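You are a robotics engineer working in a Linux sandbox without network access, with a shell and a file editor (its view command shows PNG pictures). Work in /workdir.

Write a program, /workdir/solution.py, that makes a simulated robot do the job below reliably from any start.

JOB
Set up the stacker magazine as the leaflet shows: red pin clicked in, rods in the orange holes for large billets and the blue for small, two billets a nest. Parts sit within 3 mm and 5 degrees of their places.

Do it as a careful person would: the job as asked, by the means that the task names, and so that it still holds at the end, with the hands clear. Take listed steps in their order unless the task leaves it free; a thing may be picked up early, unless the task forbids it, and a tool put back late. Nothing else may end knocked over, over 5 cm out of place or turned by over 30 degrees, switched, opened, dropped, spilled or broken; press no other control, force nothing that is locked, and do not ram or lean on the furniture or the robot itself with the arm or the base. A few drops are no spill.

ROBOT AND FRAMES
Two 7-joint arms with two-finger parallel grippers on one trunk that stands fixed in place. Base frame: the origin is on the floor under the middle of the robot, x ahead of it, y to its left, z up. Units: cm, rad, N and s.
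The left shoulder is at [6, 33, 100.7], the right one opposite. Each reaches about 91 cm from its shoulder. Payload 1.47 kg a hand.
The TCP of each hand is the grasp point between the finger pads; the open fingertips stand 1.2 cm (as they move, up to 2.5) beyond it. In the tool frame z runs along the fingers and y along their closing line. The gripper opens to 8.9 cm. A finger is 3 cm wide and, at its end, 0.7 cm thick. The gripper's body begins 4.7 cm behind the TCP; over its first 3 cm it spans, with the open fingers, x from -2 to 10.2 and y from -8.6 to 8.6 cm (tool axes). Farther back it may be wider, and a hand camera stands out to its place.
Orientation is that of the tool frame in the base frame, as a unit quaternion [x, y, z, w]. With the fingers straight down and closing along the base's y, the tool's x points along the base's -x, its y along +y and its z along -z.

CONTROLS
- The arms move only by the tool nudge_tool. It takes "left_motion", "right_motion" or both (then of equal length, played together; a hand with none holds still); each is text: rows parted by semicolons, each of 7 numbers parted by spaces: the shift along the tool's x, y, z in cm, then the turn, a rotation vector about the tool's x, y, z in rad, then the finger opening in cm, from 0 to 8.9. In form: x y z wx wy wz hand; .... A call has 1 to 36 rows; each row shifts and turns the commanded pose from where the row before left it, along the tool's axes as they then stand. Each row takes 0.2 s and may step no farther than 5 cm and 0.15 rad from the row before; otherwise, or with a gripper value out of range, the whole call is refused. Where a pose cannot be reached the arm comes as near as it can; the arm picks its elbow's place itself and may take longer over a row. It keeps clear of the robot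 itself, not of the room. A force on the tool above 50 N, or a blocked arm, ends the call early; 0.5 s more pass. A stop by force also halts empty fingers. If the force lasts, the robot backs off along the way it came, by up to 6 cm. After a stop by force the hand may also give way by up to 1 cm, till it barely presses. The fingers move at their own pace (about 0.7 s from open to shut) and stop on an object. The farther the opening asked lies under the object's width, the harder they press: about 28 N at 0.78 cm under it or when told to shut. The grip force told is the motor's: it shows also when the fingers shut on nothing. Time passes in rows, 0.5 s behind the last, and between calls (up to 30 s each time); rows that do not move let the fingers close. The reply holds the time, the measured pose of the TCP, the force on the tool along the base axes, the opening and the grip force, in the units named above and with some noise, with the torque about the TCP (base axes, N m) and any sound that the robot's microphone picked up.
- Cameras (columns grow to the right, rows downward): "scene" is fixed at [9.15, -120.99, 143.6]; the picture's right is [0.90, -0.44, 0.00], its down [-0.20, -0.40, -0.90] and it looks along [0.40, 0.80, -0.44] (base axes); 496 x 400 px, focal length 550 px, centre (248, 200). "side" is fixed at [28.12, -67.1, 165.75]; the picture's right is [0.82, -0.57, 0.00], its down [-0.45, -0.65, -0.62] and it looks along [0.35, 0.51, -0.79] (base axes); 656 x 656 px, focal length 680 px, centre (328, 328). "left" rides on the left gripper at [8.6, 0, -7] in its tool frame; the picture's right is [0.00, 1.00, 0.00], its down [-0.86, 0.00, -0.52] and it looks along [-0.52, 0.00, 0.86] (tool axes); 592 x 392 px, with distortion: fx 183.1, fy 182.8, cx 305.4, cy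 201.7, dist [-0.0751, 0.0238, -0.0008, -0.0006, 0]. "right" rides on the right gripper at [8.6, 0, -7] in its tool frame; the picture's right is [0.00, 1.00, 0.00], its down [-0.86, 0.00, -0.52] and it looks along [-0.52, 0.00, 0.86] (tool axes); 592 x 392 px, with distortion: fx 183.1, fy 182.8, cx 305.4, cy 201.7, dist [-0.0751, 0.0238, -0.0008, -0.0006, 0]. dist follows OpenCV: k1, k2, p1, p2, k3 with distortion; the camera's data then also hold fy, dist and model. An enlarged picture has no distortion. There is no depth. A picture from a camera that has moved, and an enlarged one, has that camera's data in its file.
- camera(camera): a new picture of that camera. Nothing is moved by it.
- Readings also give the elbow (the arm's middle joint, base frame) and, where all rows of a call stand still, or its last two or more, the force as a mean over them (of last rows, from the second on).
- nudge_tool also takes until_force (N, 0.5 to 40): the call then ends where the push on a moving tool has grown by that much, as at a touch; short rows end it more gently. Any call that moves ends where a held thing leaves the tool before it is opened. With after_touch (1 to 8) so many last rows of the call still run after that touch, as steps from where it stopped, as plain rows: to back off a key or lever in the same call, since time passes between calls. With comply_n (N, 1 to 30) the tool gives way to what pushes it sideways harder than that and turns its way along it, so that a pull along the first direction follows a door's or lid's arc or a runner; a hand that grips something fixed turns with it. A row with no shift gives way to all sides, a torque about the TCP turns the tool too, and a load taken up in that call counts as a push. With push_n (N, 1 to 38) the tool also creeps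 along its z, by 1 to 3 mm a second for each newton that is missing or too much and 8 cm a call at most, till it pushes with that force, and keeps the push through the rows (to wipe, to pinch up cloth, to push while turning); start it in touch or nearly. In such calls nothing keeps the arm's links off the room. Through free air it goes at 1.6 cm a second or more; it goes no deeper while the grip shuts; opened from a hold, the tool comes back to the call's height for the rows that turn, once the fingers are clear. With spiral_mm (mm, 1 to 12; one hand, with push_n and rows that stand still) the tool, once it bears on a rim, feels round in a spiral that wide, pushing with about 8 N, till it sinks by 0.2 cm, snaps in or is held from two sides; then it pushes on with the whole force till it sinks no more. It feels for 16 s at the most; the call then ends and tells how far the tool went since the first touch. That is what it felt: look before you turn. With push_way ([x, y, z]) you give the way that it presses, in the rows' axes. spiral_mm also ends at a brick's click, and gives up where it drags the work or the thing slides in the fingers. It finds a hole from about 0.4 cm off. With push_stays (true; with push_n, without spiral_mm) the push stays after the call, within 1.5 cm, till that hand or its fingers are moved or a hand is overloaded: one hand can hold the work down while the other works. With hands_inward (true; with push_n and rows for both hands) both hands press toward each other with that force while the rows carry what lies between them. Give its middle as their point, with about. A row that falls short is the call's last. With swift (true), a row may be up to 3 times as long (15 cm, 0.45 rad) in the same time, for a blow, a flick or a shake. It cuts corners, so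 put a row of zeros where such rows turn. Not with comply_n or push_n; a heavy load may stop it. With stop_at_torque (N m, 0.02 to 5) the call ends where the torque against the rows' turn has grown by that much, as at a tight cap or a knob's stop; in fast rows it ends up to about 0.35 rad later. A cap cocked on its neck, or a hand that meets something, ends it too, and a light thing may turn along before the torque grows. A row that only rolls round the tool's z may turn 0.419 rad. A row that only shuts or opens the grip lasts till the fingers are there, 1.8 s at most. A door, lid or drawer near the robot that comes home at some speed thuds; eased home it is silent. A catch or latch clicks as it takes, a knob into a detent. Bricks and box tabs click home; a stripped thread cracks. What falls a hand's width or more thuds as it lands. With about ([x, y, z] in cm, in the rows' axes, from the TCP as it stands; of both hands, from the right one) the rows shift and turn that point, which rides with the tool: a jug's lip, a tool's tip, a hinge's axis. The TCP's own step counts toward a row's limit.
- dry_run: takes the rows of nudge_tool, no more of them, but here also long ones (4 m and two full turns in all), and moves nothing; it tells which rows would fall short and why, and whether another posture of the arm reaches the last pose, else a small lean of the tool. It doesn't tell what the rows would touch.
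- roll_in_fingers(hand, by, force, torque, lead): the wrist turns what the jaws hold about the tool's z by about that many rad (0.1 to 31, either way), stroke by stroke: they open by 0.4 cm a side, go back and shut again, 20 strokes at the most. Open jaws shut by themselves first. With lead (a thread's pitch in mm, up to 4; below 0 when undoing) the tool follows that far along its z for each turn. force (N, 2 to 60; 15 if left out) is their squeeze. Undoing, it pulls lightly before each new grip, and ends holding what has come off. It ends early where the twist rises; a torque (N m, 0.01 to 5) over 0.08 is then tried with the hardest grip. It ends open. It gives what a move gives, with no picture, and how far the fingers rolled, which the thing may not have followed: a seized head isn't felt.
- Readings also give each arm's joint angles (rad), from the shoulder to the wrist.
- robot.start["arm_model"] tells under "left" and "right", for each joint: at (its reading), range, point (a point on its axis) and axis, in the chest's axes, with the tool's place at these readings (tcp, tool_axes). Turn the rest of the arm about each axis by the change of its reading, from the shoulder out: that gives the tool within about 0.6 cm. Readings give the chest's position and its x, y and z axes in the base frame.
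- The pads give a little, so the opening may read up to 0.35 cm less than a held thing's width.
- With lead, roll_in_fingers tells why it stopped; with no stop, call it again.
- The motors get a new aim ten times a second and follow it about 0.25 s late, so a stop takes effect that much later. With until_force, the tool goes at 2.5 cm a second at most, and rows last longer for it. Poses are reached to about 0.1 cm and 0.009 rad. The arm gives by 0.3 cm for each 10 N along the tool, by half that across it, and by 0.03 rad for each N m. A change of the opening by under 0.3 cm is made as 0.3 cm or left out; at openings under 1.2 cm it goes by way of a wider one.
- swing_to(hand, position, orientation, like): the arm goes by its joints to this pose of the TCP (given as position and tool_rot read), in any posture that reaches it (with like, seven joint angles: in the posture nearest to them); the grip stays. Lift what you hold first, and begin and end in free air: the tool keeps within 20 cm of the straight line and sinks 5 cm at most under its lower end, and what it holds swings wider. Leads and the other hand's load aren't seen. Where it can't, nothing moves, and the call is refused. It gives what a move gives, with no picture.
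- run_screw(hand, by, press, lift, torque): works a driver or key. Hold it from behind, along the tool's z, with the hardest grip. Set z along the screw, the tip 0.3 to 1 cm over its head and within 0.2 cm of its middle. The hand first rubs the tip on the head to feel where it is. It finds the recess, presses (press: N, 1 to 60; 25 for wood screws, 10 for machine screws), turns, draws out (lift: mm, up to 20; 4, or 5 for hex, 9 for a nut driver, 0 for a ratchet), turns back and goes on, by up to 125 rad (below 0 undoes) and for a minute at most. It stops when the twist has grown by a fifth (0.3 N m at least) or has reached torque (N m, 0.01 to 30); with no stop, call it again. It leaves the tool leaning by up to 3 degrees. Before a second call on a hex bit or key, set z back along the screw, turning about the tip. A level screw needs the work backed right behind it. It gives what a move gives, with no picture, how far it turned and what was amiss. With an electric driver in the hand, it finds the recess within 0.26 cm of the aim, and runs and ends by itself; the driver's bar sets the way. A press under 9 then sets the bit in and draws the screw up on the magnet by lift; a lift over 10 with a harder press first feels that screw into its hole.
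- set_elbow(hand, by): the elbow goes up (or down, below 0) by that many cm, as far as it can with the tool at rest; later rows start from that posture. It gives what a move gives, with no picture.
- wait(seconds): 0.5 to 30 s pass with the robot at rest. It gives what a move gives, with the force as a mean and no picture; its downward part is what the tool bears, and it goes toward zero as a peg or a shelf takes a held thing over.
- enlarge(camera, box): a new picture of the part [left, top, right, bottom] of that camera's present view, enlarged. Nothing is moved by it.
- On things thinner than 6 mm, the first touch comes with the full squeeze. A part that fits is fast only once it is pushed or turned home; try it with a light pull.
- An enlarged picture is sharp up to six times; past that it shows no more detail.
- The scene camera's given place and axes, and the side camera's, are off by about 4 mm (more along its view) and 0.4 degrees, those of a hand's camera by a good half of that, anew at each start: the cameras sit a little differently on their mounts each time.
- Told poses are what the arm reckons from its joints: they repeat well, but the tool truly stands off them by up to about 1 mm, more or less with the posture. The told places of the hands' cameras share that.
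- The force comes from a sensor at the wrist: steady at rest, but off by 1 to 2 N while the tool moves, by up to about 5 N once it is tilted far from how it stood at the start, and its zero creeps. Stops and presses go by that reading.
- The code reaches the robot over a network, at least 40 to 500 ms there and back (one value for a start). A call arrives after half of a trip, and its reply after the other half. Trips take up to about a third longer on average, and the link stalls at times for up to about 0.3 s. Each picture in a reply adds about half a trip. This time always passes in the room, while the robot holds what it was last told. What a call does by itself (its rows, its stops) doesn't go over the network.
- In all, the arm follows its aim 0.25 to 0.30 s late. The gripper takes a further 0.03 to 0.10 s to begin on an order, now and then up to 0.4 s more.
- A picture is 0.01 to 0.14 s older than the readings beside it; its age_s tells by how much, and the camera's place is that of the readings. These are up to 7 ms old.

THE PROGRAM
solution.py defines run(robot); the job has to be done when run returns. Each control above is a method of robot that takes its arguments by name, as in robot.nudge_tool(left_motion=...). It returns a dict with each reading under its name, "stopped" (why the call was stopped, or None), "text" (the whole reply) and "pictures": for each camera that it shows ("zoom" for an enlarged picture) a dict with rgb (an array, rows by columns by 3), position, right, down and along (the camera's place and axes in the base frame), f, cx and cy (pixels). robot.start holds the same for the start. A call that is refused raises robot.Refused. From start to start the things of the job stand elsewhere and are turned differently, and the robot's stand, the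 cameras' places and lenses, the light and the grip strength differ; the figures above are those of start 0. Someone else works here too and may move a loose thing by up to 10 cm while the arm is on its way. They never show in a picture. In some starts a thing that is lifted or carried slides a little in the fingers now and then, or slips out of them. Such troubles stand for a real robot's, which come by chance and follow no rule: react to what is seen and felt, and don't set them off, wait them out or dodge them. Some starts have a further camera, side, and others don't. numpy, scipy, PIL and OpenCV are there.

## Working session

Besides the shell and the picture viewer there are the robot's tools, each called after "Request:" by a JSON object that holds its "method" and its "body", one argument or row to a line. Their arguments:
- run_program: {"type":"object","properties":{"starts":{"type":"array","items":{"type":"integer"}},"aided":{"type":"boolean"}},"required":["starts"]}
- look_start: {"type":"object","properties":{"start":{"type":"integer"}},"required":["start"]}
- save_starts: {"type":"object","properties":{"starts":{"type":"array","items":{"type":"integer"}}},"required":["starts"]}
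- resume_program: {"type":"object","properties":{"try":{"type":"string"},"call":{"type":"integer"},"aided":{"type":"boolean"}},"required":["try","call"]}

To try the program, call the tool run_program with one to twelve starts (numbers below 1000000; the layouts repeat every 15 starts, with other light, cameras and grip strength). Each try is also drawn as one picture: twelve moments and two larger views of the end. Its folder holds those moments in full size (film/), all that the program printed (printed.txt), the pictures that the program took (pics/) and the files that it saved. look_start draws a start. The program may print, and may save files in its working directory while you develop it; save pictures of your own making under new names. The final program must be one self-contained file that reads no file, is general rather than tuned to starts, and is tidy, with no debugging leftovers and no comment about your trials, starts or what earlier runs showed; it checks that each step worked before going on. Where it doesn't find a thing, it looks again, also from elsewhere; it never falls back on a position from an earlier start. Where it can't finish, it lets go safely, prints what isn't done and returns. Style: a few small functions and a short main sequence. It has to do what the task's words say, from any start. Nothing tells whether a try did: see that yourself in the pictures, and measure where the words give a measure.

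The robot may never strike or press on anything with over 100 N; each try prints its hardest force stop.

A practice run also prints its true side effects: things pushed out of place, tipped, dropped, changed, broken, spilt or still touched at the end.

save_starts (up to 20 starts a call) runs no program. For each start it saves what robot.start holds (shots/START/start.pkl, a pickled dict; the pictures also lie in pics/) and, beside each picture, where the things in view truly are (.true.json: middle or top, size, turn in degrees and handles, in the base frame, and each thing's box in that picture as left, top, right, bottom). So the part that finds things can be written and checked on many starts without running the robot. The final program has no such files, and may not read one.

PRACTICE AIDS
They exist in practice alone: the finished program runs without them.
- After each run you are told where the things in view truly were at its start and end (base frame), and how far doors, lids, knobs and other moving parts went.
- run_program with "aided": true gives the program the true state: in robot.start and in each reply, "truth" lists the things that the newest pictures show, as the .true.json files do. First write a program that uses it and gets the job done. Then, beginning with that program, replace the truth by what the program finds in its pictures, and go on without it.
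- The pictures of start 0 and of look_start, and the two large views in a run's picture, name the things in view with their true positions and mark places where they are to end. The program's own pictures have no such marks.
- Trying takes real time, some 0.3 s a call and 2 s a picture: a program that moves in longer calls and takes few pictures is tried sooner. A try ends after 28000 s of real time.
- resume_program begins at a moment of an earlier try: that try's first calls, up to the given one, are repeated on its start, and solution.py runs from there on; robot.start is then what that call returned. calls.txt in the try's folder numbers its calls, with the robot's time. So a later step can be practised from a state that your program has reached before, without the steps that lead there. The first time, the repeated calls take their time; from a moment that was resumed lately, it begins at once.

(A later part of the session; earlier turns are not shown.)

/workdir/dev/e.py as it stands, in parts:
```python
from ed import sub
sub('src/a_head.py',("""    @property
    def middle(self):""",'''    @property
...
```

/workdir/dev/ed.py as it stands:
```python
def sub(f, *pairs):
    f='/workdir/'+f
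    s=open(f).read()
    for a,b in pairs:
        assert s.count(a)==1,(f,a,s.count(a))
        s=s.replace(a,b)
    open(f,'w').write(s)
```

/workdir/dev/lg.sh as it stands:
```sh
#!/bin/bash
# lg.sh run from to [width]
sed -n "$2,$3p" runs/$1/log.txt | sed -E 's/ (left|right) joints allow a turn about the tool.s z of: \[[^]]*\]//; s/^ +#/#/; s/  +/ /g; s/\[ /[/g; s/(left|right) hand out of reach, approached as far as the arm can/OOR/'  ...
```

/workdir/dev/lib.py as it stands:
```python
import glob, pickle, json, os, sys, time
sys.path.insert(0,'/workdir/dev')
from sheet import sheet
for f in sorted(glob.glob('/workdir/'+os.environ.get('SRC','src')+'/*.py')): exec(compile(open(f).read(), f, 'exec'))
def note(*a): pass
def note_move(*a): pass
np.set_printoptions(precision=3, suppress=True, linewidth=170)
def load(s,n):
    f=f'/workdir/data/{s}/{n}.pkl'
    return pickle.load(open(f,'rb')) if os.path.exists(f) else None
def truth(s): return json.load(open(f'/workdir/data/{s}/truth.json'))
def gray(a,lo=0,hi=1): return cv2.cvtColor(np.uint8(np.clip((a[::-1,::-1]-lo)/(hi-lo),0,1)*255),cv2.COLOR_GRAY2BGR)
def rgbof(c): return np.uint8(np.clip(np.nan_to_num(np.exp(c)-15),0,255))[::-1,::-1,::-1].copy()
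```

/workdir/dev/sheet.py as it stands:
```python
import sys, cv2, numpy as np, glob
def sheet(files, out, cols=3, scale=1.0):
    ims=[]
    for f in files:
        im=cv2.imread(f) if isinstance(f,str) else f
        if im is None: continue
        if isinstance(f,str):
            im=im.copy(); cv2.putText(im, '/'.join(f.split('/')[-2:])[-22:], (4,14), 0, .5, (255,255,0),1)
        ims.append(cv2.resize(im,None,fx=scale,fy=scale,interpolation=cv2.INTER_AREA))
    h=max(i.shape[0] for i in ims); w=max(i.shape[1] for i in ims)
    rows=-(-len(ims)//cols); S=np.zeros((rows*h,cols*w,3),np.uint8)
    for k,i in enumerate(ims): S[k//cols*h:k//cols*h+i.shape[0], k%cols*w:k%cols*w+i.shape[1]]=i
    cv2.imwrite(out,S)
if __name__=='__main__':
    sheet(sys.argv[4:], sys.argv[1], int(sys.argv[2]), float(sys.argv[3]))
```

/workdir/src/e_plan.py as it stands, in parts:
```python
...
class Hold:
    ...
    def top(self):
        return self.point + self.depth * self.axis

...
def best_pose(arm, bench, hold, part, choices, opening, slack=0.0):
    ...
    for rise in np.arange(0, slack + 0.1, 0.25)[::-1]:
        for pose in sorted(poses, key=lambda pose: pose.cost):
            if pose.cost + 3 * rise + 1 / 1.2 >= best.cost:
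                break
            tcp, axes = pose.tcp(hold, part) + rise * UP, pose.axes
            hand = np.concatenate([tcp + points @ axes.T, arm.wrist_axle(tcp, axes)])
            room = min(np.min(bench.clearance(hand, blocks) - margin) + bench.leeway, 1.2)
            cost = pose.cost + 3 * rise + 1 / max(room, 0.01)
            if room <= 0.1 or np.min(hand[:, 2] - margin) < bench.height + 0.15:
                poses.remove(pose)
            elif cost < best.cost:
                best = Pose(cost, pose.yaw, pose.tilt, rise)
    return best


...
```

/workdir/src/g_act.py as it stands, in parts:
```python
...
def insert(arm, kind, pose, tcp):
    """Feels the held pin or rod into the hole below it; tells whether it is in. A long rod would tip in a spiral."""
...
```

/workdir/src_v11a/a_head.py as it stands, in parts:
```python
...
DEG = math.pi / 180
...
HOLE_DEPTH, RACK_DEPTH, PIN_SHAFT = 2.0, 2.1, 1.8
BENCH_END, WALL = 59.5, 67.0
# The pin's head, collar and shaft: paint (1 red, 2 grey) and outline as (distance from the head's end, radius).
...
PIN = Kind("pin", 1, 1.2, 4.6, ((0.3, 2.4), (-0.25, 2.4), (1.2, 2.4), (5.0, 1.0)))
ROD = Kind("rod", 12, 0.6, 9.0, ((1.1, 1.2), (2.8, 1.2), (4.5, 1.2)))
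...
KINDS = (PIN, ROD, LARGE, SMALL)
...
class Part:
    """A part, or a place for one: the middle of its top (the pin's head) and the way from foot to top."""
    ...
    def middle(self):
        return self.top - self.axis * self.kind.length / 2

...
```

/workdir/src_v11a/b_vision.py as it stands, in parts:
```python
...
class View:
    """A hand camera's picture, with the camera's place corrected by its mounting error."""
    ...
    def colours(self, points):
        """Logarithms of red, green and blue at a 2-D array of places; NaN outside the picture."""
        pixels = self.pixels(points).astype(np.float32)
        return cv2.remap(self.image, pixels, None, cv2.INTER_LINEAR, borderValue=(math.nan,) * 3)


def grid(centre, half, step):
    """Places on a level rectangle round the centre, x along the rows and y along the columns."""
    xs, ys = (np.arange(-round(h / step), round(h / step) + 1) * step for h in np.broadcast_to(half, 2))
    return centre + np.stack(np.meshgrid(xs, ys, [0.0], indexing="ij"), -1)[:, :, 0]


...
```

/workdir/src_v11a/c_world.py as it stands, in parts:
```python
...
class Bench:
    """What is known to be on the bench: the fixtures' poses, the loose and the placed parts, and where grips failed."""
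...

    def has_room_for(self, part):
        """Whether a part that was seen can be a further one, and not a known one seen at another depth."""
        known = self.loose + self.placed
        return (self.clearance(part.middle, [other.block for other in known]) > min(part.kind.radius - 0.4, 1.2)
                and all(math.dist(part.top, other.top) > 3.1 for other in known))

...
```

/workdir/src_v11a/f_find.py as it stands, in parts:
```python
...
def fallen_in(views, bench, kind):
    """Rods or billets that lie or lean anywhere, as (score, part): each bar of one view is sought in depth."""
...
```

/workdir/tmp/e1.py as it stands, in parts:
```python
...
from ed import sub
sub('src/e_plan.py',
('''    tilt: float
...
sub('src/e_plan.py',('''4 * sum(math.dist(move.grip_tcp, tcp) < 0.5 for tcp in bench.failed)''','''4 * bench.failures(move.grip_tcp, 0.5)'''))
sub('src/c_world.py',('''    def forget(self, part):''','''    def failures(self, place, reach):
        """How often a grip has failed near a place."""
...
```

View /workdir/tmp/s.png

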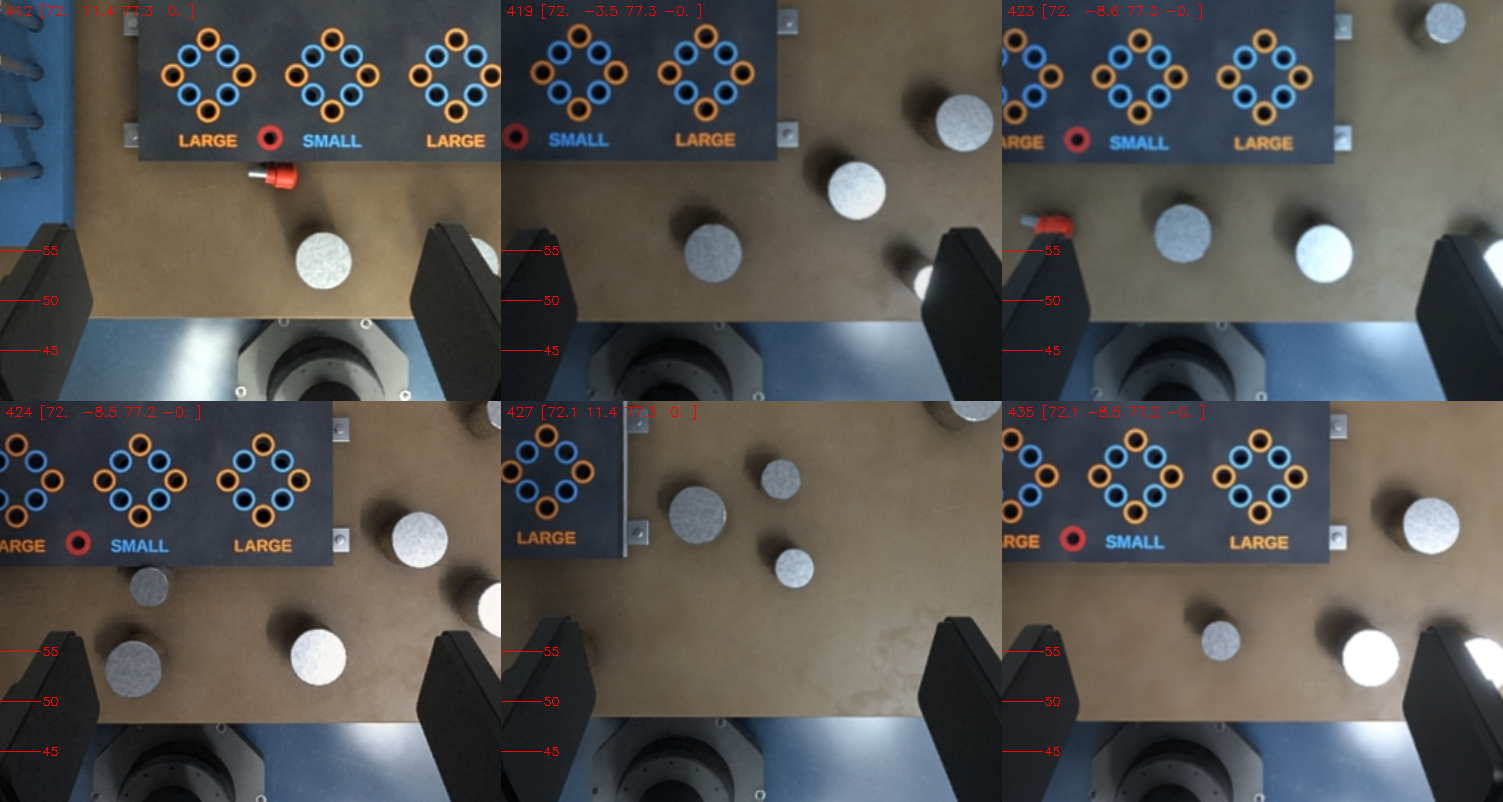

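```bash
cd /workdir; python - <<'E'
import sys; sys.path.insert(0,'dev')
from ed import sub
sub('src/a_head.py',('BENCH_END, WALL = 59.5, 67.0','BENCH_FRONT, BENCH_END, WALL = 24.0, 59.5, 67.0'))
sub('src/c_world.py',('''    def has_room_for(self, part):''','''    def over_top(self, points):
        """How far each point is from the bench itself."""
        return np.hypot(*np.maximum((self.plate[0] - BENCH_FRONT - points[:, 0], points[:, 2] - self.height), 0))

    def has_room_for(self, part):'''))
sub('src/e_plan.py',('np.min(hand[:, 2] - margin) < bench.height + 0.15','np.min(bench.over_top(hand) - margin) < 0.15'))
E
(python dev/t6.py $(seq 15 22) > tmp/a6.txt & python dev/t6.py $(seq 23 29) > tmp/a7.txt; wait); cat tmp/a7.txt >> tmp/a6.txt;  diff <(cut -d' ' -f1,2,3,7- tmp/a6.txt) <(cut -d' ' -f1,2,3,7- tmp/b6.txt) | cut -c1-250;  cut -d' ' -f1,2,3,7- tmp/a6.txt | cut -c1-200
```

```text
15c15
< 29 rack 29 p:l t15 y-0 c5.3>t15 y-27 c2.1 STAGE w4.8 [56. -5.] -135 | p:l t-15 y-135 c3.7>t75 y-23 c2.6 | llllllllllllllrrlrrr
---
> 29 rack 29 p:l t15 y-0 c5.3>t15 y-27 c2.1 STAGE w4.8 [56. -5.] -135 | p:l t-15 y-135 c3.7>t75 y-45 c2.6 | llllllllllllllrrlrrr
15 rack 24 p:l t30 y51 c1.6>t30 y0 c1.7 STAGE w2.4 [60. -8.] 0 | p:r t-15 y-0 c2.7>t75 y30 c2.5 | lrllllllllllrlrrrrrr
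16 rack 24 p:l t20 y45 c3.5>t20 y-135 c3.0 STAGE w1.0 [59. -7.] 45 | p:r t-15 y45 c2.9>t75 y30 c3.1 | lrllllllllllrlrrrrrr
17 rack 29 p:r t20 y0 c2.3>t20 y27 c3.5 r0.2 STAGE w4.8 [67. -8.] 135 | p:r t-15 y135 c7.2>t75 y30 c2.5 | rrllllllllllllrrlrrr
18 rack 24 p:l t-15 y-105 c4.0>t75 y-30 c2.5 | lllllllllllrlrrrrrr
19 rack 24 p:r t-25 y183 c5.0>t65 y53 c2.4 | rllllllllrlllrrrrrr
20 rack 29 p:l t20 y-33 c4.2>t20 y-0 c1.7 STAGE w1.0 [60. -3.] 0 | p:r t-15 y-0 c3.0>t75 y30 c2.5 | lrllllllllllllrrrrrr
21 rack 29 p:l t-15 y147 c4.8>t75 y-30 c3.1 | lllllllllllllrrrrrr
22 rack 44 p:l t0 y0 c4.7>t0 y-39 c4.4 r0.2 STAGE w4.7 [67.  4.] -135 | p:l t-15 y-135 c7.1>t75 y-30 c2.5 | llllllllllllllllllrr
23 rack 14 p:r t0 y180 c6.4>t0 y24 c4.1 r0.2 STAGE w4.8 [ 69. -22.] 90 | p:r t-15 y90 c6.5>t75 y15 c2.5 | rrllllrrlrrrrrlrrrrr
24 rack 24 p:l t5 y-42 c2.2>t5 y-0 c2.2 STAGE w1.0 [60. -9.] 0 | p:r t-15 y0 c2.7>t75 y30 c2.5 | lrllllllllrlllrrrrrr
25 rack 24 p:l t20 y-48 c1.9>t20 y-0 c2.3 STAGE w1.0 [60. -5.] 0 | p:r t-15 y0 c2.9>t75 y8 c2.6 | lrllllllllrlllrrrrrr
26 rack 24 p:r t-15 y156 c10.8>t75 y0 c3.2 | rllllllllrlllrrrrrr
27 rack 34 p:l t-15 y42 c3.3>t75 y-22 c2.5 | lllllllllllllrrlrrr
28 rack 19 p:l t20 y-39 c1.8>t20 y0 c1.7 STAGE w2.4 [60. -2.] 0 | p:r t-15 y0 c3.4>t75 y23 c2.7 | lrlllllrllrlrlrrrrrr
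29 rack 29 p:l t15 y-0 c5.3>t15 y-27 c2.1 STAGE w4.8 [56. -5.] -135 | p:l t-15 y-135 c3.7>t75 y-23 c2.6 | llllllllllllllrrlrrr
```

```bash
cd /workdir; sed -n 1055,1098p runs/046_start424/log.txt | grep -v "swing" | cut -c1-200; ls runs/046_start424/b*.pkl; cat dev/pk.py
```

```text
      #786 t1551 r [ 62.01 -22.6  106.67] y-0 t30 w8.86/8.9 F [-0. -1. -0.]  E-32
      #787 shot right
      #789 shot right
      #794 shot left
      #796 shot left
stock rod 2 0.76 0.74
stock large billet 0 1.07 1.01 1.01 1.01
stock small billet 0 1.06 0.98
      #798 shot left
      #800 shot left
      #803 shot right
      #805 shot right
stock rod 2 0.87 0.80
stock large billet 0 1.12 1.11 1.10 1.07
stock small billet 0 1.14 1.03
      #807 shot right
      #809 shot right
      #813 shot left
      #815 shot left
stock rod 2 0.88 0.85
stock large billet 0 1.14 1.12 1.11 1.11
stock small billet 0 1.15 1.06
FOUND rod 0.94 [70.89 -3.84 77.77] b-145 e0
FOUND rod 0.69 [73.05 -0.87 77.77] b-126 e0
stock rod 0 0.94 0.94 0.94 0.94 0.94 0.94 0.94 0.94 0.93 0.91 0.91 0.91 0.91 0.91
SURVEYED 12 missing [0, 0, 0, 0] odd [('guide', [70.7, -3.9, 77.8], 'b216', 90), ('guide', [66.9, -4.8, 77.8], 'b236', 90)]
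runs/046_start424/b048.pkl
runs/046_start424/b143.pkl
runs/046_start424/b184.pkl
runs/046_start424/b236.pkl
runs/046_start424/b277.pkl
runs/046_start424/b329.pkl
runs/046_start424/b370.pkl
runs/046_start424/b519.pkl
runs/046_start424/b621.pkl
runs/046_start424/b658.pkl
runs/046_start424/b739.pkl
runs/046_start424/b777.pkl
runs/046_start424/b815.pkl
runs/046_start424/b851.pkl
runs/046_start424/b889.pkl
runs/046_start424/b925.pkl
runs/046_start424/b965.pkl
runs/046_start424/bench.pkl
import sys,pickle,cv2,numpy as np
sys.path.insert(0,'/workdir/dev')
from sheet import sheet
# usage: pk.py out cols scale run n1 n2 ...
out,cols,scale,run=sys.argv[1:5]
ims=[]
for n in sys.argv[5:]:
    d=pickle.load(open(f'{run}/s{int(n):03d}.pkl','rb')); im=d['rgb'][...,::-1].copy(); cv2.putText(im,n,(5,22),0,.8,(255,255,0),2); ims.append(im)
sheet(ims,out,int(cols),float(scale))
```

```bash
cd /workdir; cat > dev/t71.py <<'E'
from lib import *
import lib
run,n=sys.argv[1],int(sys.argv[2])
def world(run,n):
    d=pickle.load(open(f'runs/{run}/b{n:03d}.pkl','rb')); b=Bench(d['plate']); b.rack=d['rack']; b.leaflet=d['leaflet']
    K={k.name:k for k in KINDS}
    b.placed=[Part(K[k],t,a) for k,t,a in d['placed']]; b.loose=[Part(K[k],t,a) for k,t,a in d['loose']]
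    fs=[f for f in sorted(glob.glob(f'runs/{run}/s*.pkl'),key=lambda f:int(f.split('/s')[-1][:-4])) if int(f.split('/s')[-1][:-4])<=n][-12:]
    sh=[pickle.load(open(f,'rb')) for f in fs]
    return d,b,[View(s,s['mount']) for s in sh]
if __name__=='__main__':
    d,b,views=world(run,n)
    c=np.array(eval(sys.argv[3]),float)
    ims=[rgbof(v.colours(grid(c,12,0.06))) for v in views]
    ims=[i for i in ims if (i.sum(-1)>0).mean()>.4]
    sheet(ims,'tmp/s.png',4,1)
    b.loose=[]
    t0=time.time()
    for sc,p in sorted(fallen_in(views,b,ROD),key=lambda x:-x[0]): print('%.2f'%sc,p.middle.round(1),p.top.round(1),'b%.0f e%.0f'%(p.bearing/DEG,math.asin(p.axis[2])/DEG))
    print(time.time()-t0)
E
python dev/t71.py 046_start424 815 '(69,-4,77.8)' | awk '{k=$2" "$3" "$NF; if(c[int($2*0)""substr($0,6,12)]++<1)print}' | head -40
```

```text
0.94 [70.9 -3.8 77.8] [67.2 -6.4 77.8] b-145 e0
0.94 [70.9 -3.9 77.8] [67.2 -6.4 77.8] b-145 e0
0.93 [70.8 -3.9 77.8] [67.1 -6.5 77.8] b-145 e0
0.91 [67.1 -4.8 77.8] [64.5 -8.5 77.8] b-124 e0
0.81 [67.6 -5.1 78. ] [64.1 -7.9 77.3] b-141 e-9
0.63 [64.8 -4.2 82.1] [64.2 -7.3 78.8] b-100 e-46
0.61 [68.5  9.7 75.8] [64.1  9.7 75.7] b179 e-2
0.60 [69.7 10.5 74.6] [65.3 11.5 74.6] b167 e0
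0.59 [67.9 10.5 77.5] [64.1  9.3 75.5] b-162 e-28
0.58 [75.2  9.9 76.4] [70.8 10.1 77.2] b177 e11
0.57 [64.6  0.2 77.8] [64.9  4.7 77.8] b86 e0
0.57 [ 64.6 -22.1  77.8] [ 64.4 -26.6  77.8] b-92 e0
0.57 [ 91.2 -32.9  76.7] [ 90.8 -28.7  75.4] b95 e-18
0.57 [67.4 10.6 77.8] [64.   9.2 75.3] b-157 e-35
0.57 [65.   2.8 79.1] [65.   7.3 79.1] b91 e-1
0.56 [ 89.4 -24.   76.5] [ 89.  -19.7  75.4] b95 e-15
0.56 [67.4 11.2 78.5] [64.2  9.7 75.8] b-155 e-37
0.55 [75.4 10.4 77.6] [71.5 11.4 79.5] b167 e25
0.54 [64.6 -0.6 77.8] [64.1 -5.  77.8] b-97 e0
0.54 [64.7 -0.5 77.8] [64.5 -5.  77.8] b-93 e0
0.54 [ 90.7 -30.9  77. ] [ 90.4 -26.7  75.6] b95 e-19
0.53 [64.7  1.3 77.8] [64.6 -3.2 77.8] b-92 e0
0.52 [64.7  5.3 77.8] [64.5  9.8 77.8] b92 e0
0.00 [ 90.1 -23.9  74.6] [ 89.  -19.5  74.6] b105 e0
0.00 [ 91.  -27.4  74.6] [ 89.6 -23.1  74.6] b107 e0
0.00 [ 65.9 -68.5  74.6] [ 61.4 -68.4  74.6] b179 e0
0.00 [ 83.8 -68.7  74.6] [ 79.3 -68.6  74.6] b178 e0
0.00 [ 90.2 -68.8  74.6] [ 85.7 -68.9  74.6] b-179 e0
0.00 [ 77.8 -68.5  74.6] [ 73.3 -68.3  74.6] b177 e0
0.00 [ 82.  -69.   74.2] [ 77.5 -68.7  74.4] b176 e3
0.00 [ 72.7 -68.6  74.6] [ 68.2 -68.4  74.6] b178 e0
0.00 [ 74.9 -68.6  74.6] [ 70.4 -68.6  74.6] b179 e0
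0.00 [ 88.  -68.8  74.6] [ 83.5 -68.8  74.6] b-180 e0
0.00 [ 90.7 -26.2  74.6] [ 89.6 -21.9  74.6] b104 e0
0.00 [ 90.3 -68.8  74.6] [ 85.8 -68.4  74.6] b176 e0
0.00 [ 90.5 -24.5  74.6] [ 89.1 -20.1  74.6] b107 e0
0.00 [ 90.  -24.2  75.4] [ 89.2 -19.8  75.6] b101 e3
0.00 [ 89.4 -23.7  76.4] [ 90.9 -21.3  72.9] b60 e-51
0.00 [64.8  1.9 76.9] [64.8  5.6 74.2] b90 e-36
0.00 [ 64.5 -21.9  77. ] [ 64.8 -17.4  77.5] b87 e6
```

View /workdir/tmp/s.png

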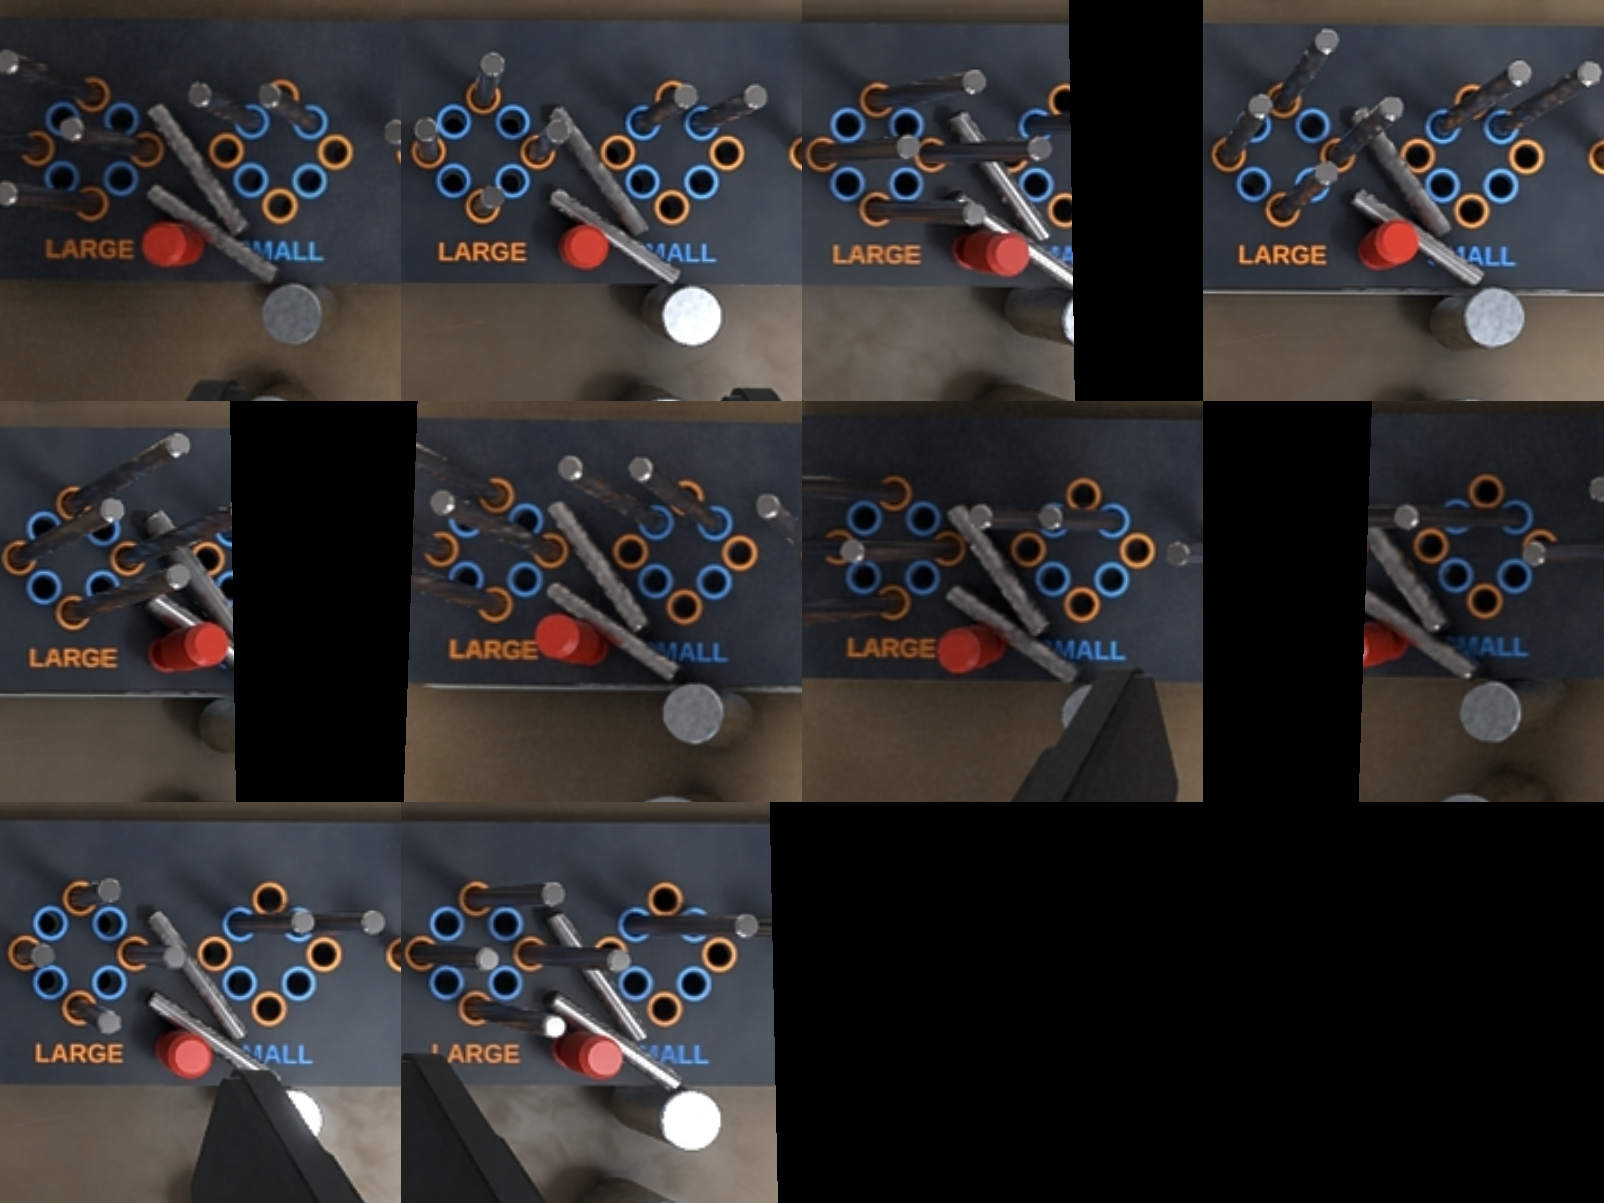

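```bash
cd /workdir; grep -n "MOVE\|TROUBLE\|DROP\|FOUND\|SURVEYED\|DIG\|NOT DONE" runs/046_start423/log.txt | cut -c1-210 | sed 's/  real.*//' | awk '/no rod was found/{f=1} {a[NR]=$0} END{for(i=1;i<=NR;i++) if(a[i]~/no rod was found/){s=i;break}; for(i=s-8;i<s+20&&i<=NR;i++)print a[i]}'; echo; grep -n "MOVE\|TROUBLE\|DROP\|FOUND\|SURVEYED\|DIG\|NOT DONE" runs/046_start419/log.txt | cut -c1-210 | sed 's/  real.*//' | grep -B3 "missed"
```

```text
812:MOVE right rod [ 67.35 -11.21  77.91] y-108 t-15 w 1.2 -> [63.17 28.43 83.51] y45 t75 rise 0.0 cost 11.4
841:MOVE left rod [77.05 28.48 83.51] y-0 t30 w 1.2 -> [ 70.16 -10.35  84.31] y-8 t30 rise 0.0 cost -5.18
866:MOVE left rod [63.15 28.49 83.51] y-8 t40 w 1.2 -> [ 71.91 -16.73  84.31] y-38 t40 rise 0.0 cost -4.99
891:MOVE left rod [67.68 19.34 83.51] y7 t50 w 1.2 -> [ 71.87 -23.4   84.31] y-30 t50 rise 0.0 cost -2.86
899:DROP rod at [69.35 -5.67 94.96]
900:TROUBLE dropped on purpose
943:SURVEYED 12 missing [0, 1, 0, 0] odd [('guide', [71.9, 19.5, 78.9], 'b10', 7)]
958:MOVE left rod [72.45 19.29 83.51] y-15 t50 w 1.2 -> [ 71.87 -23.4   84.31] y-30 t50 rise 0.0 cost -3.28
980:TROUBLE no rod was found
1020:SURVEYED 12 missing [0, 1, 0, 0] odd []
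1021:TROUBLE no rod was found
1059:SURVEYED 12 missing [0, 1, 0, 0] odd []
1060:TROUBLE no rod was found
1097:SURVEYED 12 missing [0, 1, 0, 0] odd []
1098:TROUBLE no rod was found
1135:FOUND rod 0.71 [70.24 -5.21 81.83] b83 e69
1137:SURVEYED 12 missing [0, 0, 0, 0] odd []
1140:MOVE right rod [70.45 -3.58 86.02] y83 t55 w 1.2 -> [57.52  4.03 74.71] y90 t-14 rise 0.5 cost 9.61 STAGE real 3381
1151:TROUBLE a rod did not get to its place
1191:FOUND rod 0.86 [57.84 -4.38 74.71] b90 e0
1193:SURVEYED 12 missing [0, 0, 0, 0] odd [('guide', [57.9, -4.3, 74.6], 'b90', 90)]
1197:MOVE right rod [57.88  0.12 74.71] y90 t-15 w 1.2 -> [ 68.55 -20.04  84.31] y15 t75 rise 0.0 cost 5.51

555:FOUND rod 0.85 [66.42 20.18 74.69] b-167 e0
557:SURVEYED 12 missing [0, 0, 0, 0] odd [('guide', [72.5, -2.2, 77.8], 'b106', 90), ('guide', [66.4, 20.1, 74.6], 'b14', 90), ('guide', [72.2, 24.0, 78.9], 'b1', 7)]
560:MOVE right rod [73.75 -6.51 77.89] y-99 t-15 w 1.2 -> [73.82 -5.32 84.29] y22 t75 rise 0.0 cost 14.79
568:TROUBLE the fingers missed a rod
--
611:FOUND rod 0.85 [66.44 20.16 74.69] b-168 e0
613:SURVEYED 12 missing [0, 0, 0, 0] odd [('guide', [72.6, -2.0, 77.8], 'b-76', 90), ('guide', [66.4, 20.1, 74.6], 'b14', 90), ('guide', [72.2, 24.0, 78.9], 'b1', 7)]
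617:MOVE right rod [73.66 -6.34 77.89] y-101 t-15 w 1.2 -> [73.82 -5.32 84.29] y22 t75 rise 0.0 cost 18.44
625:TROUBLE the fingers missed a rod
--
953:FOUND rod 0.84 [66.45 20.15 74.69] b-168 e0
955:SURVEYED 12 missing [0, 0, 0, 0] odd [('guide', [66.4, 20.1, 74.6], 'b14', 90)]
958:MOVE right rod [62.05 19.18 74.69] y12 t30 w 1.2 -> [54.35 -6.64 74.69] y45 t30 rise 0.0 cost 11.2 STAGE real 2785
962:TROUBLE the fingers missed a rod
1001:FOUND rod 0.85 [66.45 20.16 74.69] b-167 e0
1003:SURVEYED 12 missing [0, 0, 0, 0] odd [('guide', [66.4, 20.1, 74.6], 'b14', 90)]
1008:MOVE right rod [62.06 19.18 74.69] y13 t30 w 1.2 -> [54.35 -6.64 74.69] y45 t30 rise 0.0 cost 15.19 STAGE real 3055
1012:TROUBLE the fingers missed a rod
1051:FOUND rod 0.85 [66.44 20.13 74.69] b-167 e0
1053:SURVEYED 12 missing [0, 0, 0, 0] odd [('guide', [66.4, 20.1, 74.6], 'b14', 90)]
1058:MOVE right rod [62.05 19.14 74.69] y13 t30 w 1.2 -> [54.35 -6.64 74.69] y45 t30 rise 0.0 cost 19.19 STAGE real 3303
1062:TROUBLE the fingers missed a rod
```

```bash
cd /workdir; bash dev/lg.sh 046_start419 560 568 190;  bash dev/lg.sh 046_start419 617 625 190; bash dev/lg.sh 046_start419 958 962 190; bash dev/lg.sh 046_start419 1008 1012 190; sed -n '1063,$p' runs/046_start419/log.txt | grep "MOVE\|TROUBLE" | cut -c1-150; ls runs/046_start423/b*.pkl | tr '\n' ' '; bash dev/lg.sh 046_start423 1140 1151 190
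```

```text
MOVE right rod [73.75 -6.51 77.89] y-99 t-15 w 1.2 -> [73.82 -5.32 84.29] y22 t75 rise 0.0 cost 14.79 real 1744
#415 t860 r [73.38 -5.76 84.3 ] y-99 t-15 w3.48/3.4 F [-0. 0. -0.] {'until_force': 8} E-25
#416 t862 r [73.45 -5.72 80.43] y-99 t-15 w3.48/3.4 F [-1. 0. -1.] {'until_force': 6} E-24
#417 t864 r [73.44 -5.72 79.95] y-99 t-15 w3.48/3.4 F [-1. 0. 0.] {'until_force': 3} E-24 stopped in row 8 (right hand): the force on the tool changed by as much as was asked
 touch_down stopped in row 8 (right hand): the force on the tool changed by as much as was asked; the commanded pose now lies on the row's line, as far along as the tool got [-0.01 0. -0.48]
#418 t865 r [73.42 -5.73 80.06] y-99 t-15 w3.48/3.4 F [-1. 0. -0.] E-24
#419 t867 r [73.69 -5.71 80.97] y-99 t-15 w0.00/0.3 F [-1. -1. 9.] E-24
#420 t868 r [73.55 -5.79 87.63] y-99 t-14 w0.40/0.3 F [-0. 0. -1.] E-25 stopped in row 3 (right hand): the held thing left the tool
TROUBLE the fingers missed a rod
MOVE right rod [73.66 -6.34 77.89] y-101 t-15 w 1.2 -> [73.82 -5.32 84.29] y22 t75 rise 0.0 cost 18.44 real 1924
#456 t958 r [73.46 -5.56 84.35] y-101 t-15 w3.43/3.4 F [-1. 0. -1.] {'until_force': 8} E-25
#457 t961 r [73.31 -5.56 80.31] y-100 t-15 w3.43/3.4 F [-1. 0. -0.] {'until_force': 6} E-24
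#458 t963 r [73.37 -5.53 79.94] y-100 t-15 w3.43/3.4 F [-1. 0. 0.] {'until_force': 3} E-24 stopped in row 7 (right hand): the force on the tool changed by as much as was asked
 touch_down stopped in row 7 (right hand): the force on the tool changed by as much as was asked; the commanded pose now lies on the row's line, as far along as the tool got [0.06 0.03 -0.37
#459 t964 r [73.38 -5.53 80.04] y-100 t-15 w3.43/3.4 F [-1. 0. -1.] E-24
#460 t966 r [73.57 -5.57 80.98] y-101 t-15 w0.00/0.3 F [-1. -1. 8.] E-24
#461 t967 r [73.43 -5.56 88.69] y-100 t-15 w0.40/0.3 F [-1. 0. -1.] E-25 stopped in row 3 (right hand): the held thing left the tool
TROUBLE the fingers missed a rod
MOVE right rod [62.05 19.18 74.69] y12 t30 w 1.2 -> [54.35 -6.64 74.69] y45 t30 rise 0.0 cost 11.2 STAGE real 2785
#712 t1478 r [62.62 19.22 81.3 ] y12 t30 w1.96/2.0 F [0. -1. -0.] {'until_force': 8} E-12
#713 t1481 r [62.66 19.18 77.54] y13 t30 w1.91/2.0 F [0. -3. -2.] {'until_force': 6} E-12 stopped in row 3 (right hand): the force on the tool changed by as much as was asked
#714 t1483 r [62.68 19.22 91.07] y12 t30 w1.96/2.0 F [0. -1. -1.] E-14
TROUBLE the fingers missed a rod
MOVE right rod [62.06 19.18 74.69] y13 t30 w 1.2 -> [54.35 -6.64 74.69] y45 t30 rise 0.0 cost 15.19 STAGE real 3055
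#751 t1573 r [62.73 19.38 81.31] y13 t30 w2.05/2.0 F [1. -0. -1.] {'until_force': 8} E-12
#752 t1576 r [62.64 19.24 78.09] y13 t30 w2.00/2.0 F [-0. -2. -1.] {'until_force': 6} E-12 stopped in row 3 (right hand): the force on the tool changed by as much as was asked
#753 t1577 r [62.63 19.26 91.08] y13 t30 w2.05/2.0 F [1. -0. -1.] E-14
TROUBLE the fingers missed a rod
MOVE right rod [62.05 19.19 74.69] y12 t30 w 1.2 -> [54.35 -6.64 74.69] y45 t30 rise 0.0 cost 23.2 STAGE real 3563
MOVE left rod [54.35 -6.64 74.69] y-135 t-15 w 1.2 -> [ 68.65 -15.    84.29] y-38 t75 rise 0.0 cost 6.14  real 3605
runs/046_start423/b048.pkl runs/046_start423/b138.pkl runs/046_start423/b193.pkl runs/046_start423/b234.pkl runs/046_start423/b299.pkl runs/046_start423/b402.pkl runs/046_start423/b459.pkl runs/046_start423/b521.pkl runs/046_start423/b581.pkl runs/046_start423/b706.pkl runs/046_start423/b766.pkl runs/046_start423/b796.pkl runs/046_start423/b825.pkl runs/046_start423/b855.pkl runs/046_start423/b899.pkl runs/046_start423/bench.pkl MOVE right rod [70.45 -3.58 86.02] y83 t55 w 1.2 -> [57.52 4.03 74.71] y90 t-14 rise 0.5 cost 9.61 STAGE real 3381
#858 t1661 r [70.22 -5.64 89.86] y83 t55 w2.68/2.7 F [1. -1. -0.] {'until_force': 8} E-32
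#859 t1663 r [70.12 -5.61 85.96] y83 t55 w2.68/2.7 F [1. -1. -0.] {'until_force': 6} E-32
#860 t1664 r [70.11 -5.6 85.96] y83 t55 w1.16/0.3 F [0. -1. -0.] E-32 HELD [-2.92 -0.01 3.26] tilt 0 HELD [-5.75 0.26 2.69] tilt 0
#861 t1666 r [70.07 -5.56 94.78] y83 t55 w1.16/0.3 F [1. -1. -1.] E-32 HELD [-2.87 0.02 3.19] tilt 0
#862 t1668 r [63.78 -1.13 94.8 ] y96 t24 w1.16/0.3 F [0. -0. -1.] {'swing': 0.01} E-26 HELD [-2.82 0.08 3.27] tilt 32
#863 t1669 r [60.66 1.04 94.85] y93 t4 w1.16/0.3 F [0. -1. -1.] {'swing': 0.01} E-22 HELD [-2.77 0.04 3.29] tilt 51
#864 t1670 r [57.54 3.3 94.88] y90 t-13 w1.16/0.3 F [0. -1. -1.] {'swing': 0.02} E-18 HELD [-2.83 0.06 3.22] tilt 69
#865 t1671 r [57.5 3.18 94.86] y90 t-13 w1.16/0.3 F [0. -1. -1.] E-18 HELD [-2.79 0.07 3.3 ] tilt 69
#866 t1673 r [57.55 3.16 91.13] y90 t-14 w0.36/0.3 F [0. -1. -0.] {'until_force': 6} E-18 heard: thud stopped in row 2 (right hand): the held thing left the tool
 put: short by [0.03 -0.07 14.04]
TROUBLE a rod did not get to its place
```

```bash
cd /workdir; python - <<'E'
import sys; sys.path.insert(0,'dev')
from ed import sub
sub('src/c_world.py',('''        """Whether a part that was seen can be a further one, and not a known one seen at another depth."""
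        known = self.loose + self.placed
''','''        """Whether a part that was seen can be a further one, and not a known grey one seen at another depth."""
        known = [other for other in self.loose + self.placed if other.kind is not PIN]
'''))
E
cat > dev/t72.py <<'E'
from lib import *
rows={}
for f in sorted(glob.glob('runs/*/b[0-9]*.pkl')):
    d=pickle.load(open(f,'rb'))
    for k,t,a in d['loose']:
        if k=='rod' and abs(a[2])<.98:
            m=t-4.5*a; rel=m-d['plate'][:3]
            rows.setdefault((f.split('/')[1],*np.round(m[:2]/2)),(rel,math.atan2(a[1],a[0])/DEG%180,math.asin(a[2])/DEG,f))
print(len(rows))
for k,(rel,b,e,f) in sorted(rows.items(),key=lambda r:r[1][0][1]):
    print(rel.round(1),'b%.0f e%.0f'%(b,e),f[5:], 'GAP' if 17.9<rel[1]<25.4 else '')
E
python dev/t72.py
```

```text
Traceback (most recent call last):
  File "/workdir/dev/t72.py", line 5, in <module>
    for k,t,a in d['loose']:
                 ~^^^^^^^^^
KeyError: 'loose'
```

```bash
cd /workdir; sed -i "s/in d\['loose'\]:/in d.get('loose',[]):/" dev/t72.py; python dev/t72.py | cut -c1-90
```

```text
129
[ 20.1 -60.4  -2.6] b179 e0 025_start68/b497.pkl 
[ 22.  -60.4  -2.6] b179 e0 025_start68/b598.pkl 
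[ 16.4 -60.2  -2.6] b2 e0 025_start69/b357.pkl 
[ 22.1 -60.2  -2.6] b177 e0 025_start69/b1016.pkl 
[ 17.5 -60.2  -2.6] b180 e0 025_start69/b398.pkl 
[ 19.9 -60.1  -2.6] b1 e0 025_start69/b1045.pkl 
[  2.7 -10.9   0.6] b99 e0 025_start71/b418.pkl 
[ 14.6 -10.5  -2.6] b150 e0 024_start61/b822.pkl 
[15.3 -9.6 -2.6] b112 e0 024_start61/b782.pkl 
[ 4.1 -9.5  0.6] b31 e0 024_start63/b703.pkl 
[ 0.8 -9.1  0.6] b56 e0 025_start67/b462.pkl 
[ 4.1 -8.9  0.6] b119 e0 024_start66/b1127.pkl 
[-1.3 -8.7  0.6] b46 e0 024_start63/b666.pkl 
[ 1.8 -7.   0.6] b117 e0 046_start427/b487.pkl 
[ 2.  -6.7  0.6] b106 e0 024_start62/b859.pkl 
[ 5.5 -6.2  0.6] b134 e0 024_start61/b746.pkl 
[-4.1 -3.8  0.6] b99 e0 046_start412/b786.pkl 
[-1.4 -3.2  0.6] b41 e0 046_start435/b522.pkl 
[-2.  -2.3  0.6] b24 e0 024_start63/b759.pkl 
[-7.  -2.1  0.6] b76 e0 025_start70/b633.pkl 
[ 6.2 -0.4  0.6] b14 e0 046_start419/b545.pkl 
[-14.8  -0.1  -2.6] b91 e0 024_start66/b454.pkl 
[-14.5   0.   -2.6] b136 e0 025_start72/b358.pkl 
[-14.4   0.2  -2.6] b90 e0 025_start69/b832.pkl 
[-0.2  0.8  0.6] b76 e0 024_start61/b580.pkl 
[1.6 0.9 0.6] b138 e0 025_start68/b444.pkl 
[1.6 1.  0.6] b46 e0 024_start60/b322.pkl 
[7.  1.2 0.6] b16 e0 024_start63/b269.pkl 
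[0.6 1.4 0.6] b105 e0 046_start419/b412.pkl 
[-3.2  1.8  0.6] b71 e0 046_start435/b483.pkl 
[-4.2  1.8  0.6] b84 e0 046_start423/b581.pkl 
[-2.9  2.   3.7] b80 e62 046_start424/b777.pkl 
[-3.   2.   3.7] b80 e61 046_start424/b739.pkl 
[-21.1   2.2  -2.6] b90 e0 024_start61/b309.pkl 
[6.7 2.3 0.6] b125 e0 024_start66/b399.pkl 
[-4.8  2.4  0.6] b40 e0 025_start71/b331.pkl 
[0.6 2.5 0.6] b42 e0 046_start424/b621.pkl 
[-0.4  2.8  0.6] b120 e0 025_start69/b547.pkl 
[-1.7  3.4  4.5] b83 e69 046_start423/b855.pkl 
[3.9 3.5 0.6] b4 e0 046_start435/b697.pkl 
[-0.6  4.2  3.5] b117 e73 046_start424/b621.pkl 
[-14.2   4.3  -2.6] b134 e0 046_start423/b299.pkl 
[-1.2  4.7  0.6] b36 e0 046_start424/b739.pkl 
[2.6 5.4 0.6] b153 e0 024_start62/b1169.pkl 
[-3.9  5.5  0.6] b48 e0 024_start63/b423.pkl 
[1.8 6.8 0.6] b152 e0 046_start423/b299.pkl 
[-0.8  6.9  0.6] b114 e0 025_start68/b598.pkl 
[-1.3  7.2  0.6] b138 e0 025_start70/b496.pkl 
[-17.    7.4  -2.6] b83 e0 024_start61/b390.pkl 
[0.9 7.6 0.6] b55 e0 046_start424/b889.pkl 
[1.1 7.7 0.6] b54 e0 046_start424/b815.pkl 
[2.  7.8 0.6] b92 e0 024_start63/b219.pkl 
[-14.5   7.9  -2.6] b135 e0 024_start61/b309.pkl 
[-21.8   8.9  -2.6] b170 e0 024_start60/b595.pkl 
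[-1.   9.6  0.6] b67 e0 024_start63/b375.pkl 
[-5.5  9.9  0.6] b114 e0 025_start69/b916.pkl 
[0.1 9.9 0.6] b60 e0 024_start66/b249.pkl 
[ 2.4 10.   0.6] b64 e0 046_start412/b163.pkl 
[ 3.5 10.1  0.6] b146 e0 046_start412/b516.pkl 
[-0.9 10.1  0.6] b91 e0 024_start61/b1097.pkl 
[-1.  10.3  1.4] b92 e0 024_start61/b1067.pkl 
[-4.8 10.5  0.6] b42 e0 046_start427/b222.pkl 
[-2.  10.8  0.6] b151 e0 025_start68/b319.pkl 
[-5.6 11.1  0.6] b49 e0 024_start60/b420.pkl 
[-1.8 11.6  0.6] b53 e0 029_start140/b160.pkl 
[ 4.8 11.8  0.6] b101 e0 024_start64/b152.pkl 
[ 2.9 12.   3.8] b130 e65 046_start412/b639.pkl 
[-5.6 12.2  0.6] b29 e0 024_start64/b424.pkl 
[-2.  12.3  0.6] b75 e0 024_start64/b482.pkl 
[ 5.7 12.5  0.6] b166 e0 024_start64/b1023.pkl 
[ 3.5 13.4  0.6] b153 e0 046_start424/b329.pkl 
[ 0.8 13.6  0.6] b34 e0 024_start61/b454.pkl 
[ 3.  13.7  0.6] b157 e0 046_start424/b236.pkl 
[ 3.  13.7  0.6] b143 e0 046_start424/b277.pkl 
[-12.8  15.2  -2.6] b100 e0 024_start66/b993.pkl 
[ 3.4 15.4  0.6] b163 e0 046_start412/b314.pkl 
[-3.3 15.5  0.6] b101 e0 024_start61/b698.pkl 
[ 3.6 15.7  0.6] b83 e0 025_start68/b127.pkl 
[ 1.3 16.4  0.6] b99 e0 025_start69/b188.pkl 
[-1.3 17.4  0.6] b85 e0 024_start63/b604.pkl 
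[ 3.4 18.6 -2.6] b172 e0 025_start72/b250.pkl GAP
[-0.2 18.7 -1.7] b2 e-3 025_start72/b358.pkl GAP
[-18.5  19.9  -2.6] b79 e0 024_start61/b917.pkl GAP
[ 4.6 20.2 -0.3] b89 e-34 025_start72/b307.pkl GAP
[-0.9 20.7 -2.6] b149 e0 025_start71/b255.pkl GAP
[ 2.5 20.8 -0.2] b80 e-29 024_start60/b174.pkl GAP
[-3.8 21.  -0.6] b94 e-31 046_start423/b459.pkl GAP
[-3.9 21.  -0.6] b99 e-29 024_start62/b1002.pkl GAP
[-2.  21.  -0.9] b67 e38 040_start412/b029.pkl GAP
[ 1.9 21.3 -0.7] b108 e-30 046_start435/b345.pkl GAP
[ 0.1 21.3 -2.6] b41 e0 046_start419/b324.pkl GAP
[-0.1 21.4 -2.6] b42 e0 024_start61/b204.pkl GAP
[ 2.9 21.6 -2.6] b171 e0 046_start435/b179.pkl GAP
[ 0.1 21.6 -2.6] b47 e0 024_start61/b243.pkl GAP
[ 4.6 21.7 -2.6] b44 e0 024_start66/b170.pkl GAP
[ 1.6 21.7 -2.6] b134 e0 046_start435/b262.pkl GAP
[-1.8 21.9  0.4] b78 e3 024_start64/b346.pkl GAP
[-1.9 22.  -1.3] b65 e-22 024_start63/b1038.pkl GAP
[-0.3 22.2 -2.6] b31 e0 025_start68/b187.pkl GAP
[-8.6 22.2 -2.6] b35 e0 024_start64/b538.pkl GAP
[-10.2  22.5  -2.6] b31 e0 025_start70/b271.pkl GAP
[-0.8 22.5 -2.6] b10 e0 025_start72/b193.pkl GAP
[ 0.  22.6 -2.6] b27 e0 046_start423/b234.pkl GAP
[-18.2  22.8  -2.6] b21 e0 025_start72/b460.pkl GAP
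[ 5.3 23.  -2.6] b174 e0 025_start69/b1075.pkl GAP
[ 1.1 23.1 -2.6] b14 e0 025_start70/b349.pkl GAP
[-4.5 23.4 -2.6] b16 e0 046_start424/b143.pkl GAP
[-6.3 23.4 -2.6] b164 e0 046_start427/b430.pkl GAP
[-6.  23.5 -2.6] b165 e0 046_start435/b424.pkl GAP
[-5.9 23.5 -2.6] b166 e0 046_start435/b522.pkl GAP
[-5.6 23.7 -2.6] b12 e0 046_start419/b164.pkl GAP
[-8.4 24.  -2.6] b176 e0 024_start64/b739.pkl GAP
[-6.5 24.2 -0.5] b114 e29 046_start427/b319.pkl GAP
[-3.4 24.2 -2.6] b175 e0 046_start435/b586.pkl GAP
[-15.2  24.5  -2.6] b179 e0 046_start419/b260.pkl GAP
[ 1.8 24.5 -2.6] b0 e0 025_start72/b119.pkl GAP
[-14.7  24.8  -2.6] b179 e0 046_start419/b219.pkl GAP
[-2.1 27.3 -0.1] b125 e0 024_start63/b520.pkl 
[-7.1 27.9 -0.1] b94 e0 024_start62/b358.pkl 
[ 3.5 29.4 -0.1] b98 e0 025_start67/b155.pkl 
[ 5.1 29.6 -0.1] b41 e0 046_start423/b138.pkl 
[ 4.9 29.7 -0.1] b41 e0 046_start423/b193.pkl 
[ 8.9 34.9 -0.1] b28 e0 027_start106/b139.pkl 
[ 6.8 35.  -0.1] b158 e0 025_start70/b173.pkl 
[ 7.5 35.2 -0.1] b42 e0 025_start71/b136.pkl 
[ 4.6 35.2 -0.1] b132 e0 025_start70/b212.pkl 
[ 1.2 36.2 -0.1] b78 e0 025_start67/b304.pkl 
[ 7.1 42.6 -0.9] b109 e-25 024_start61/b148.pkl 
[-6.1 50.  -2.6] b42 e0 046_start412/b223.pkl 
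```

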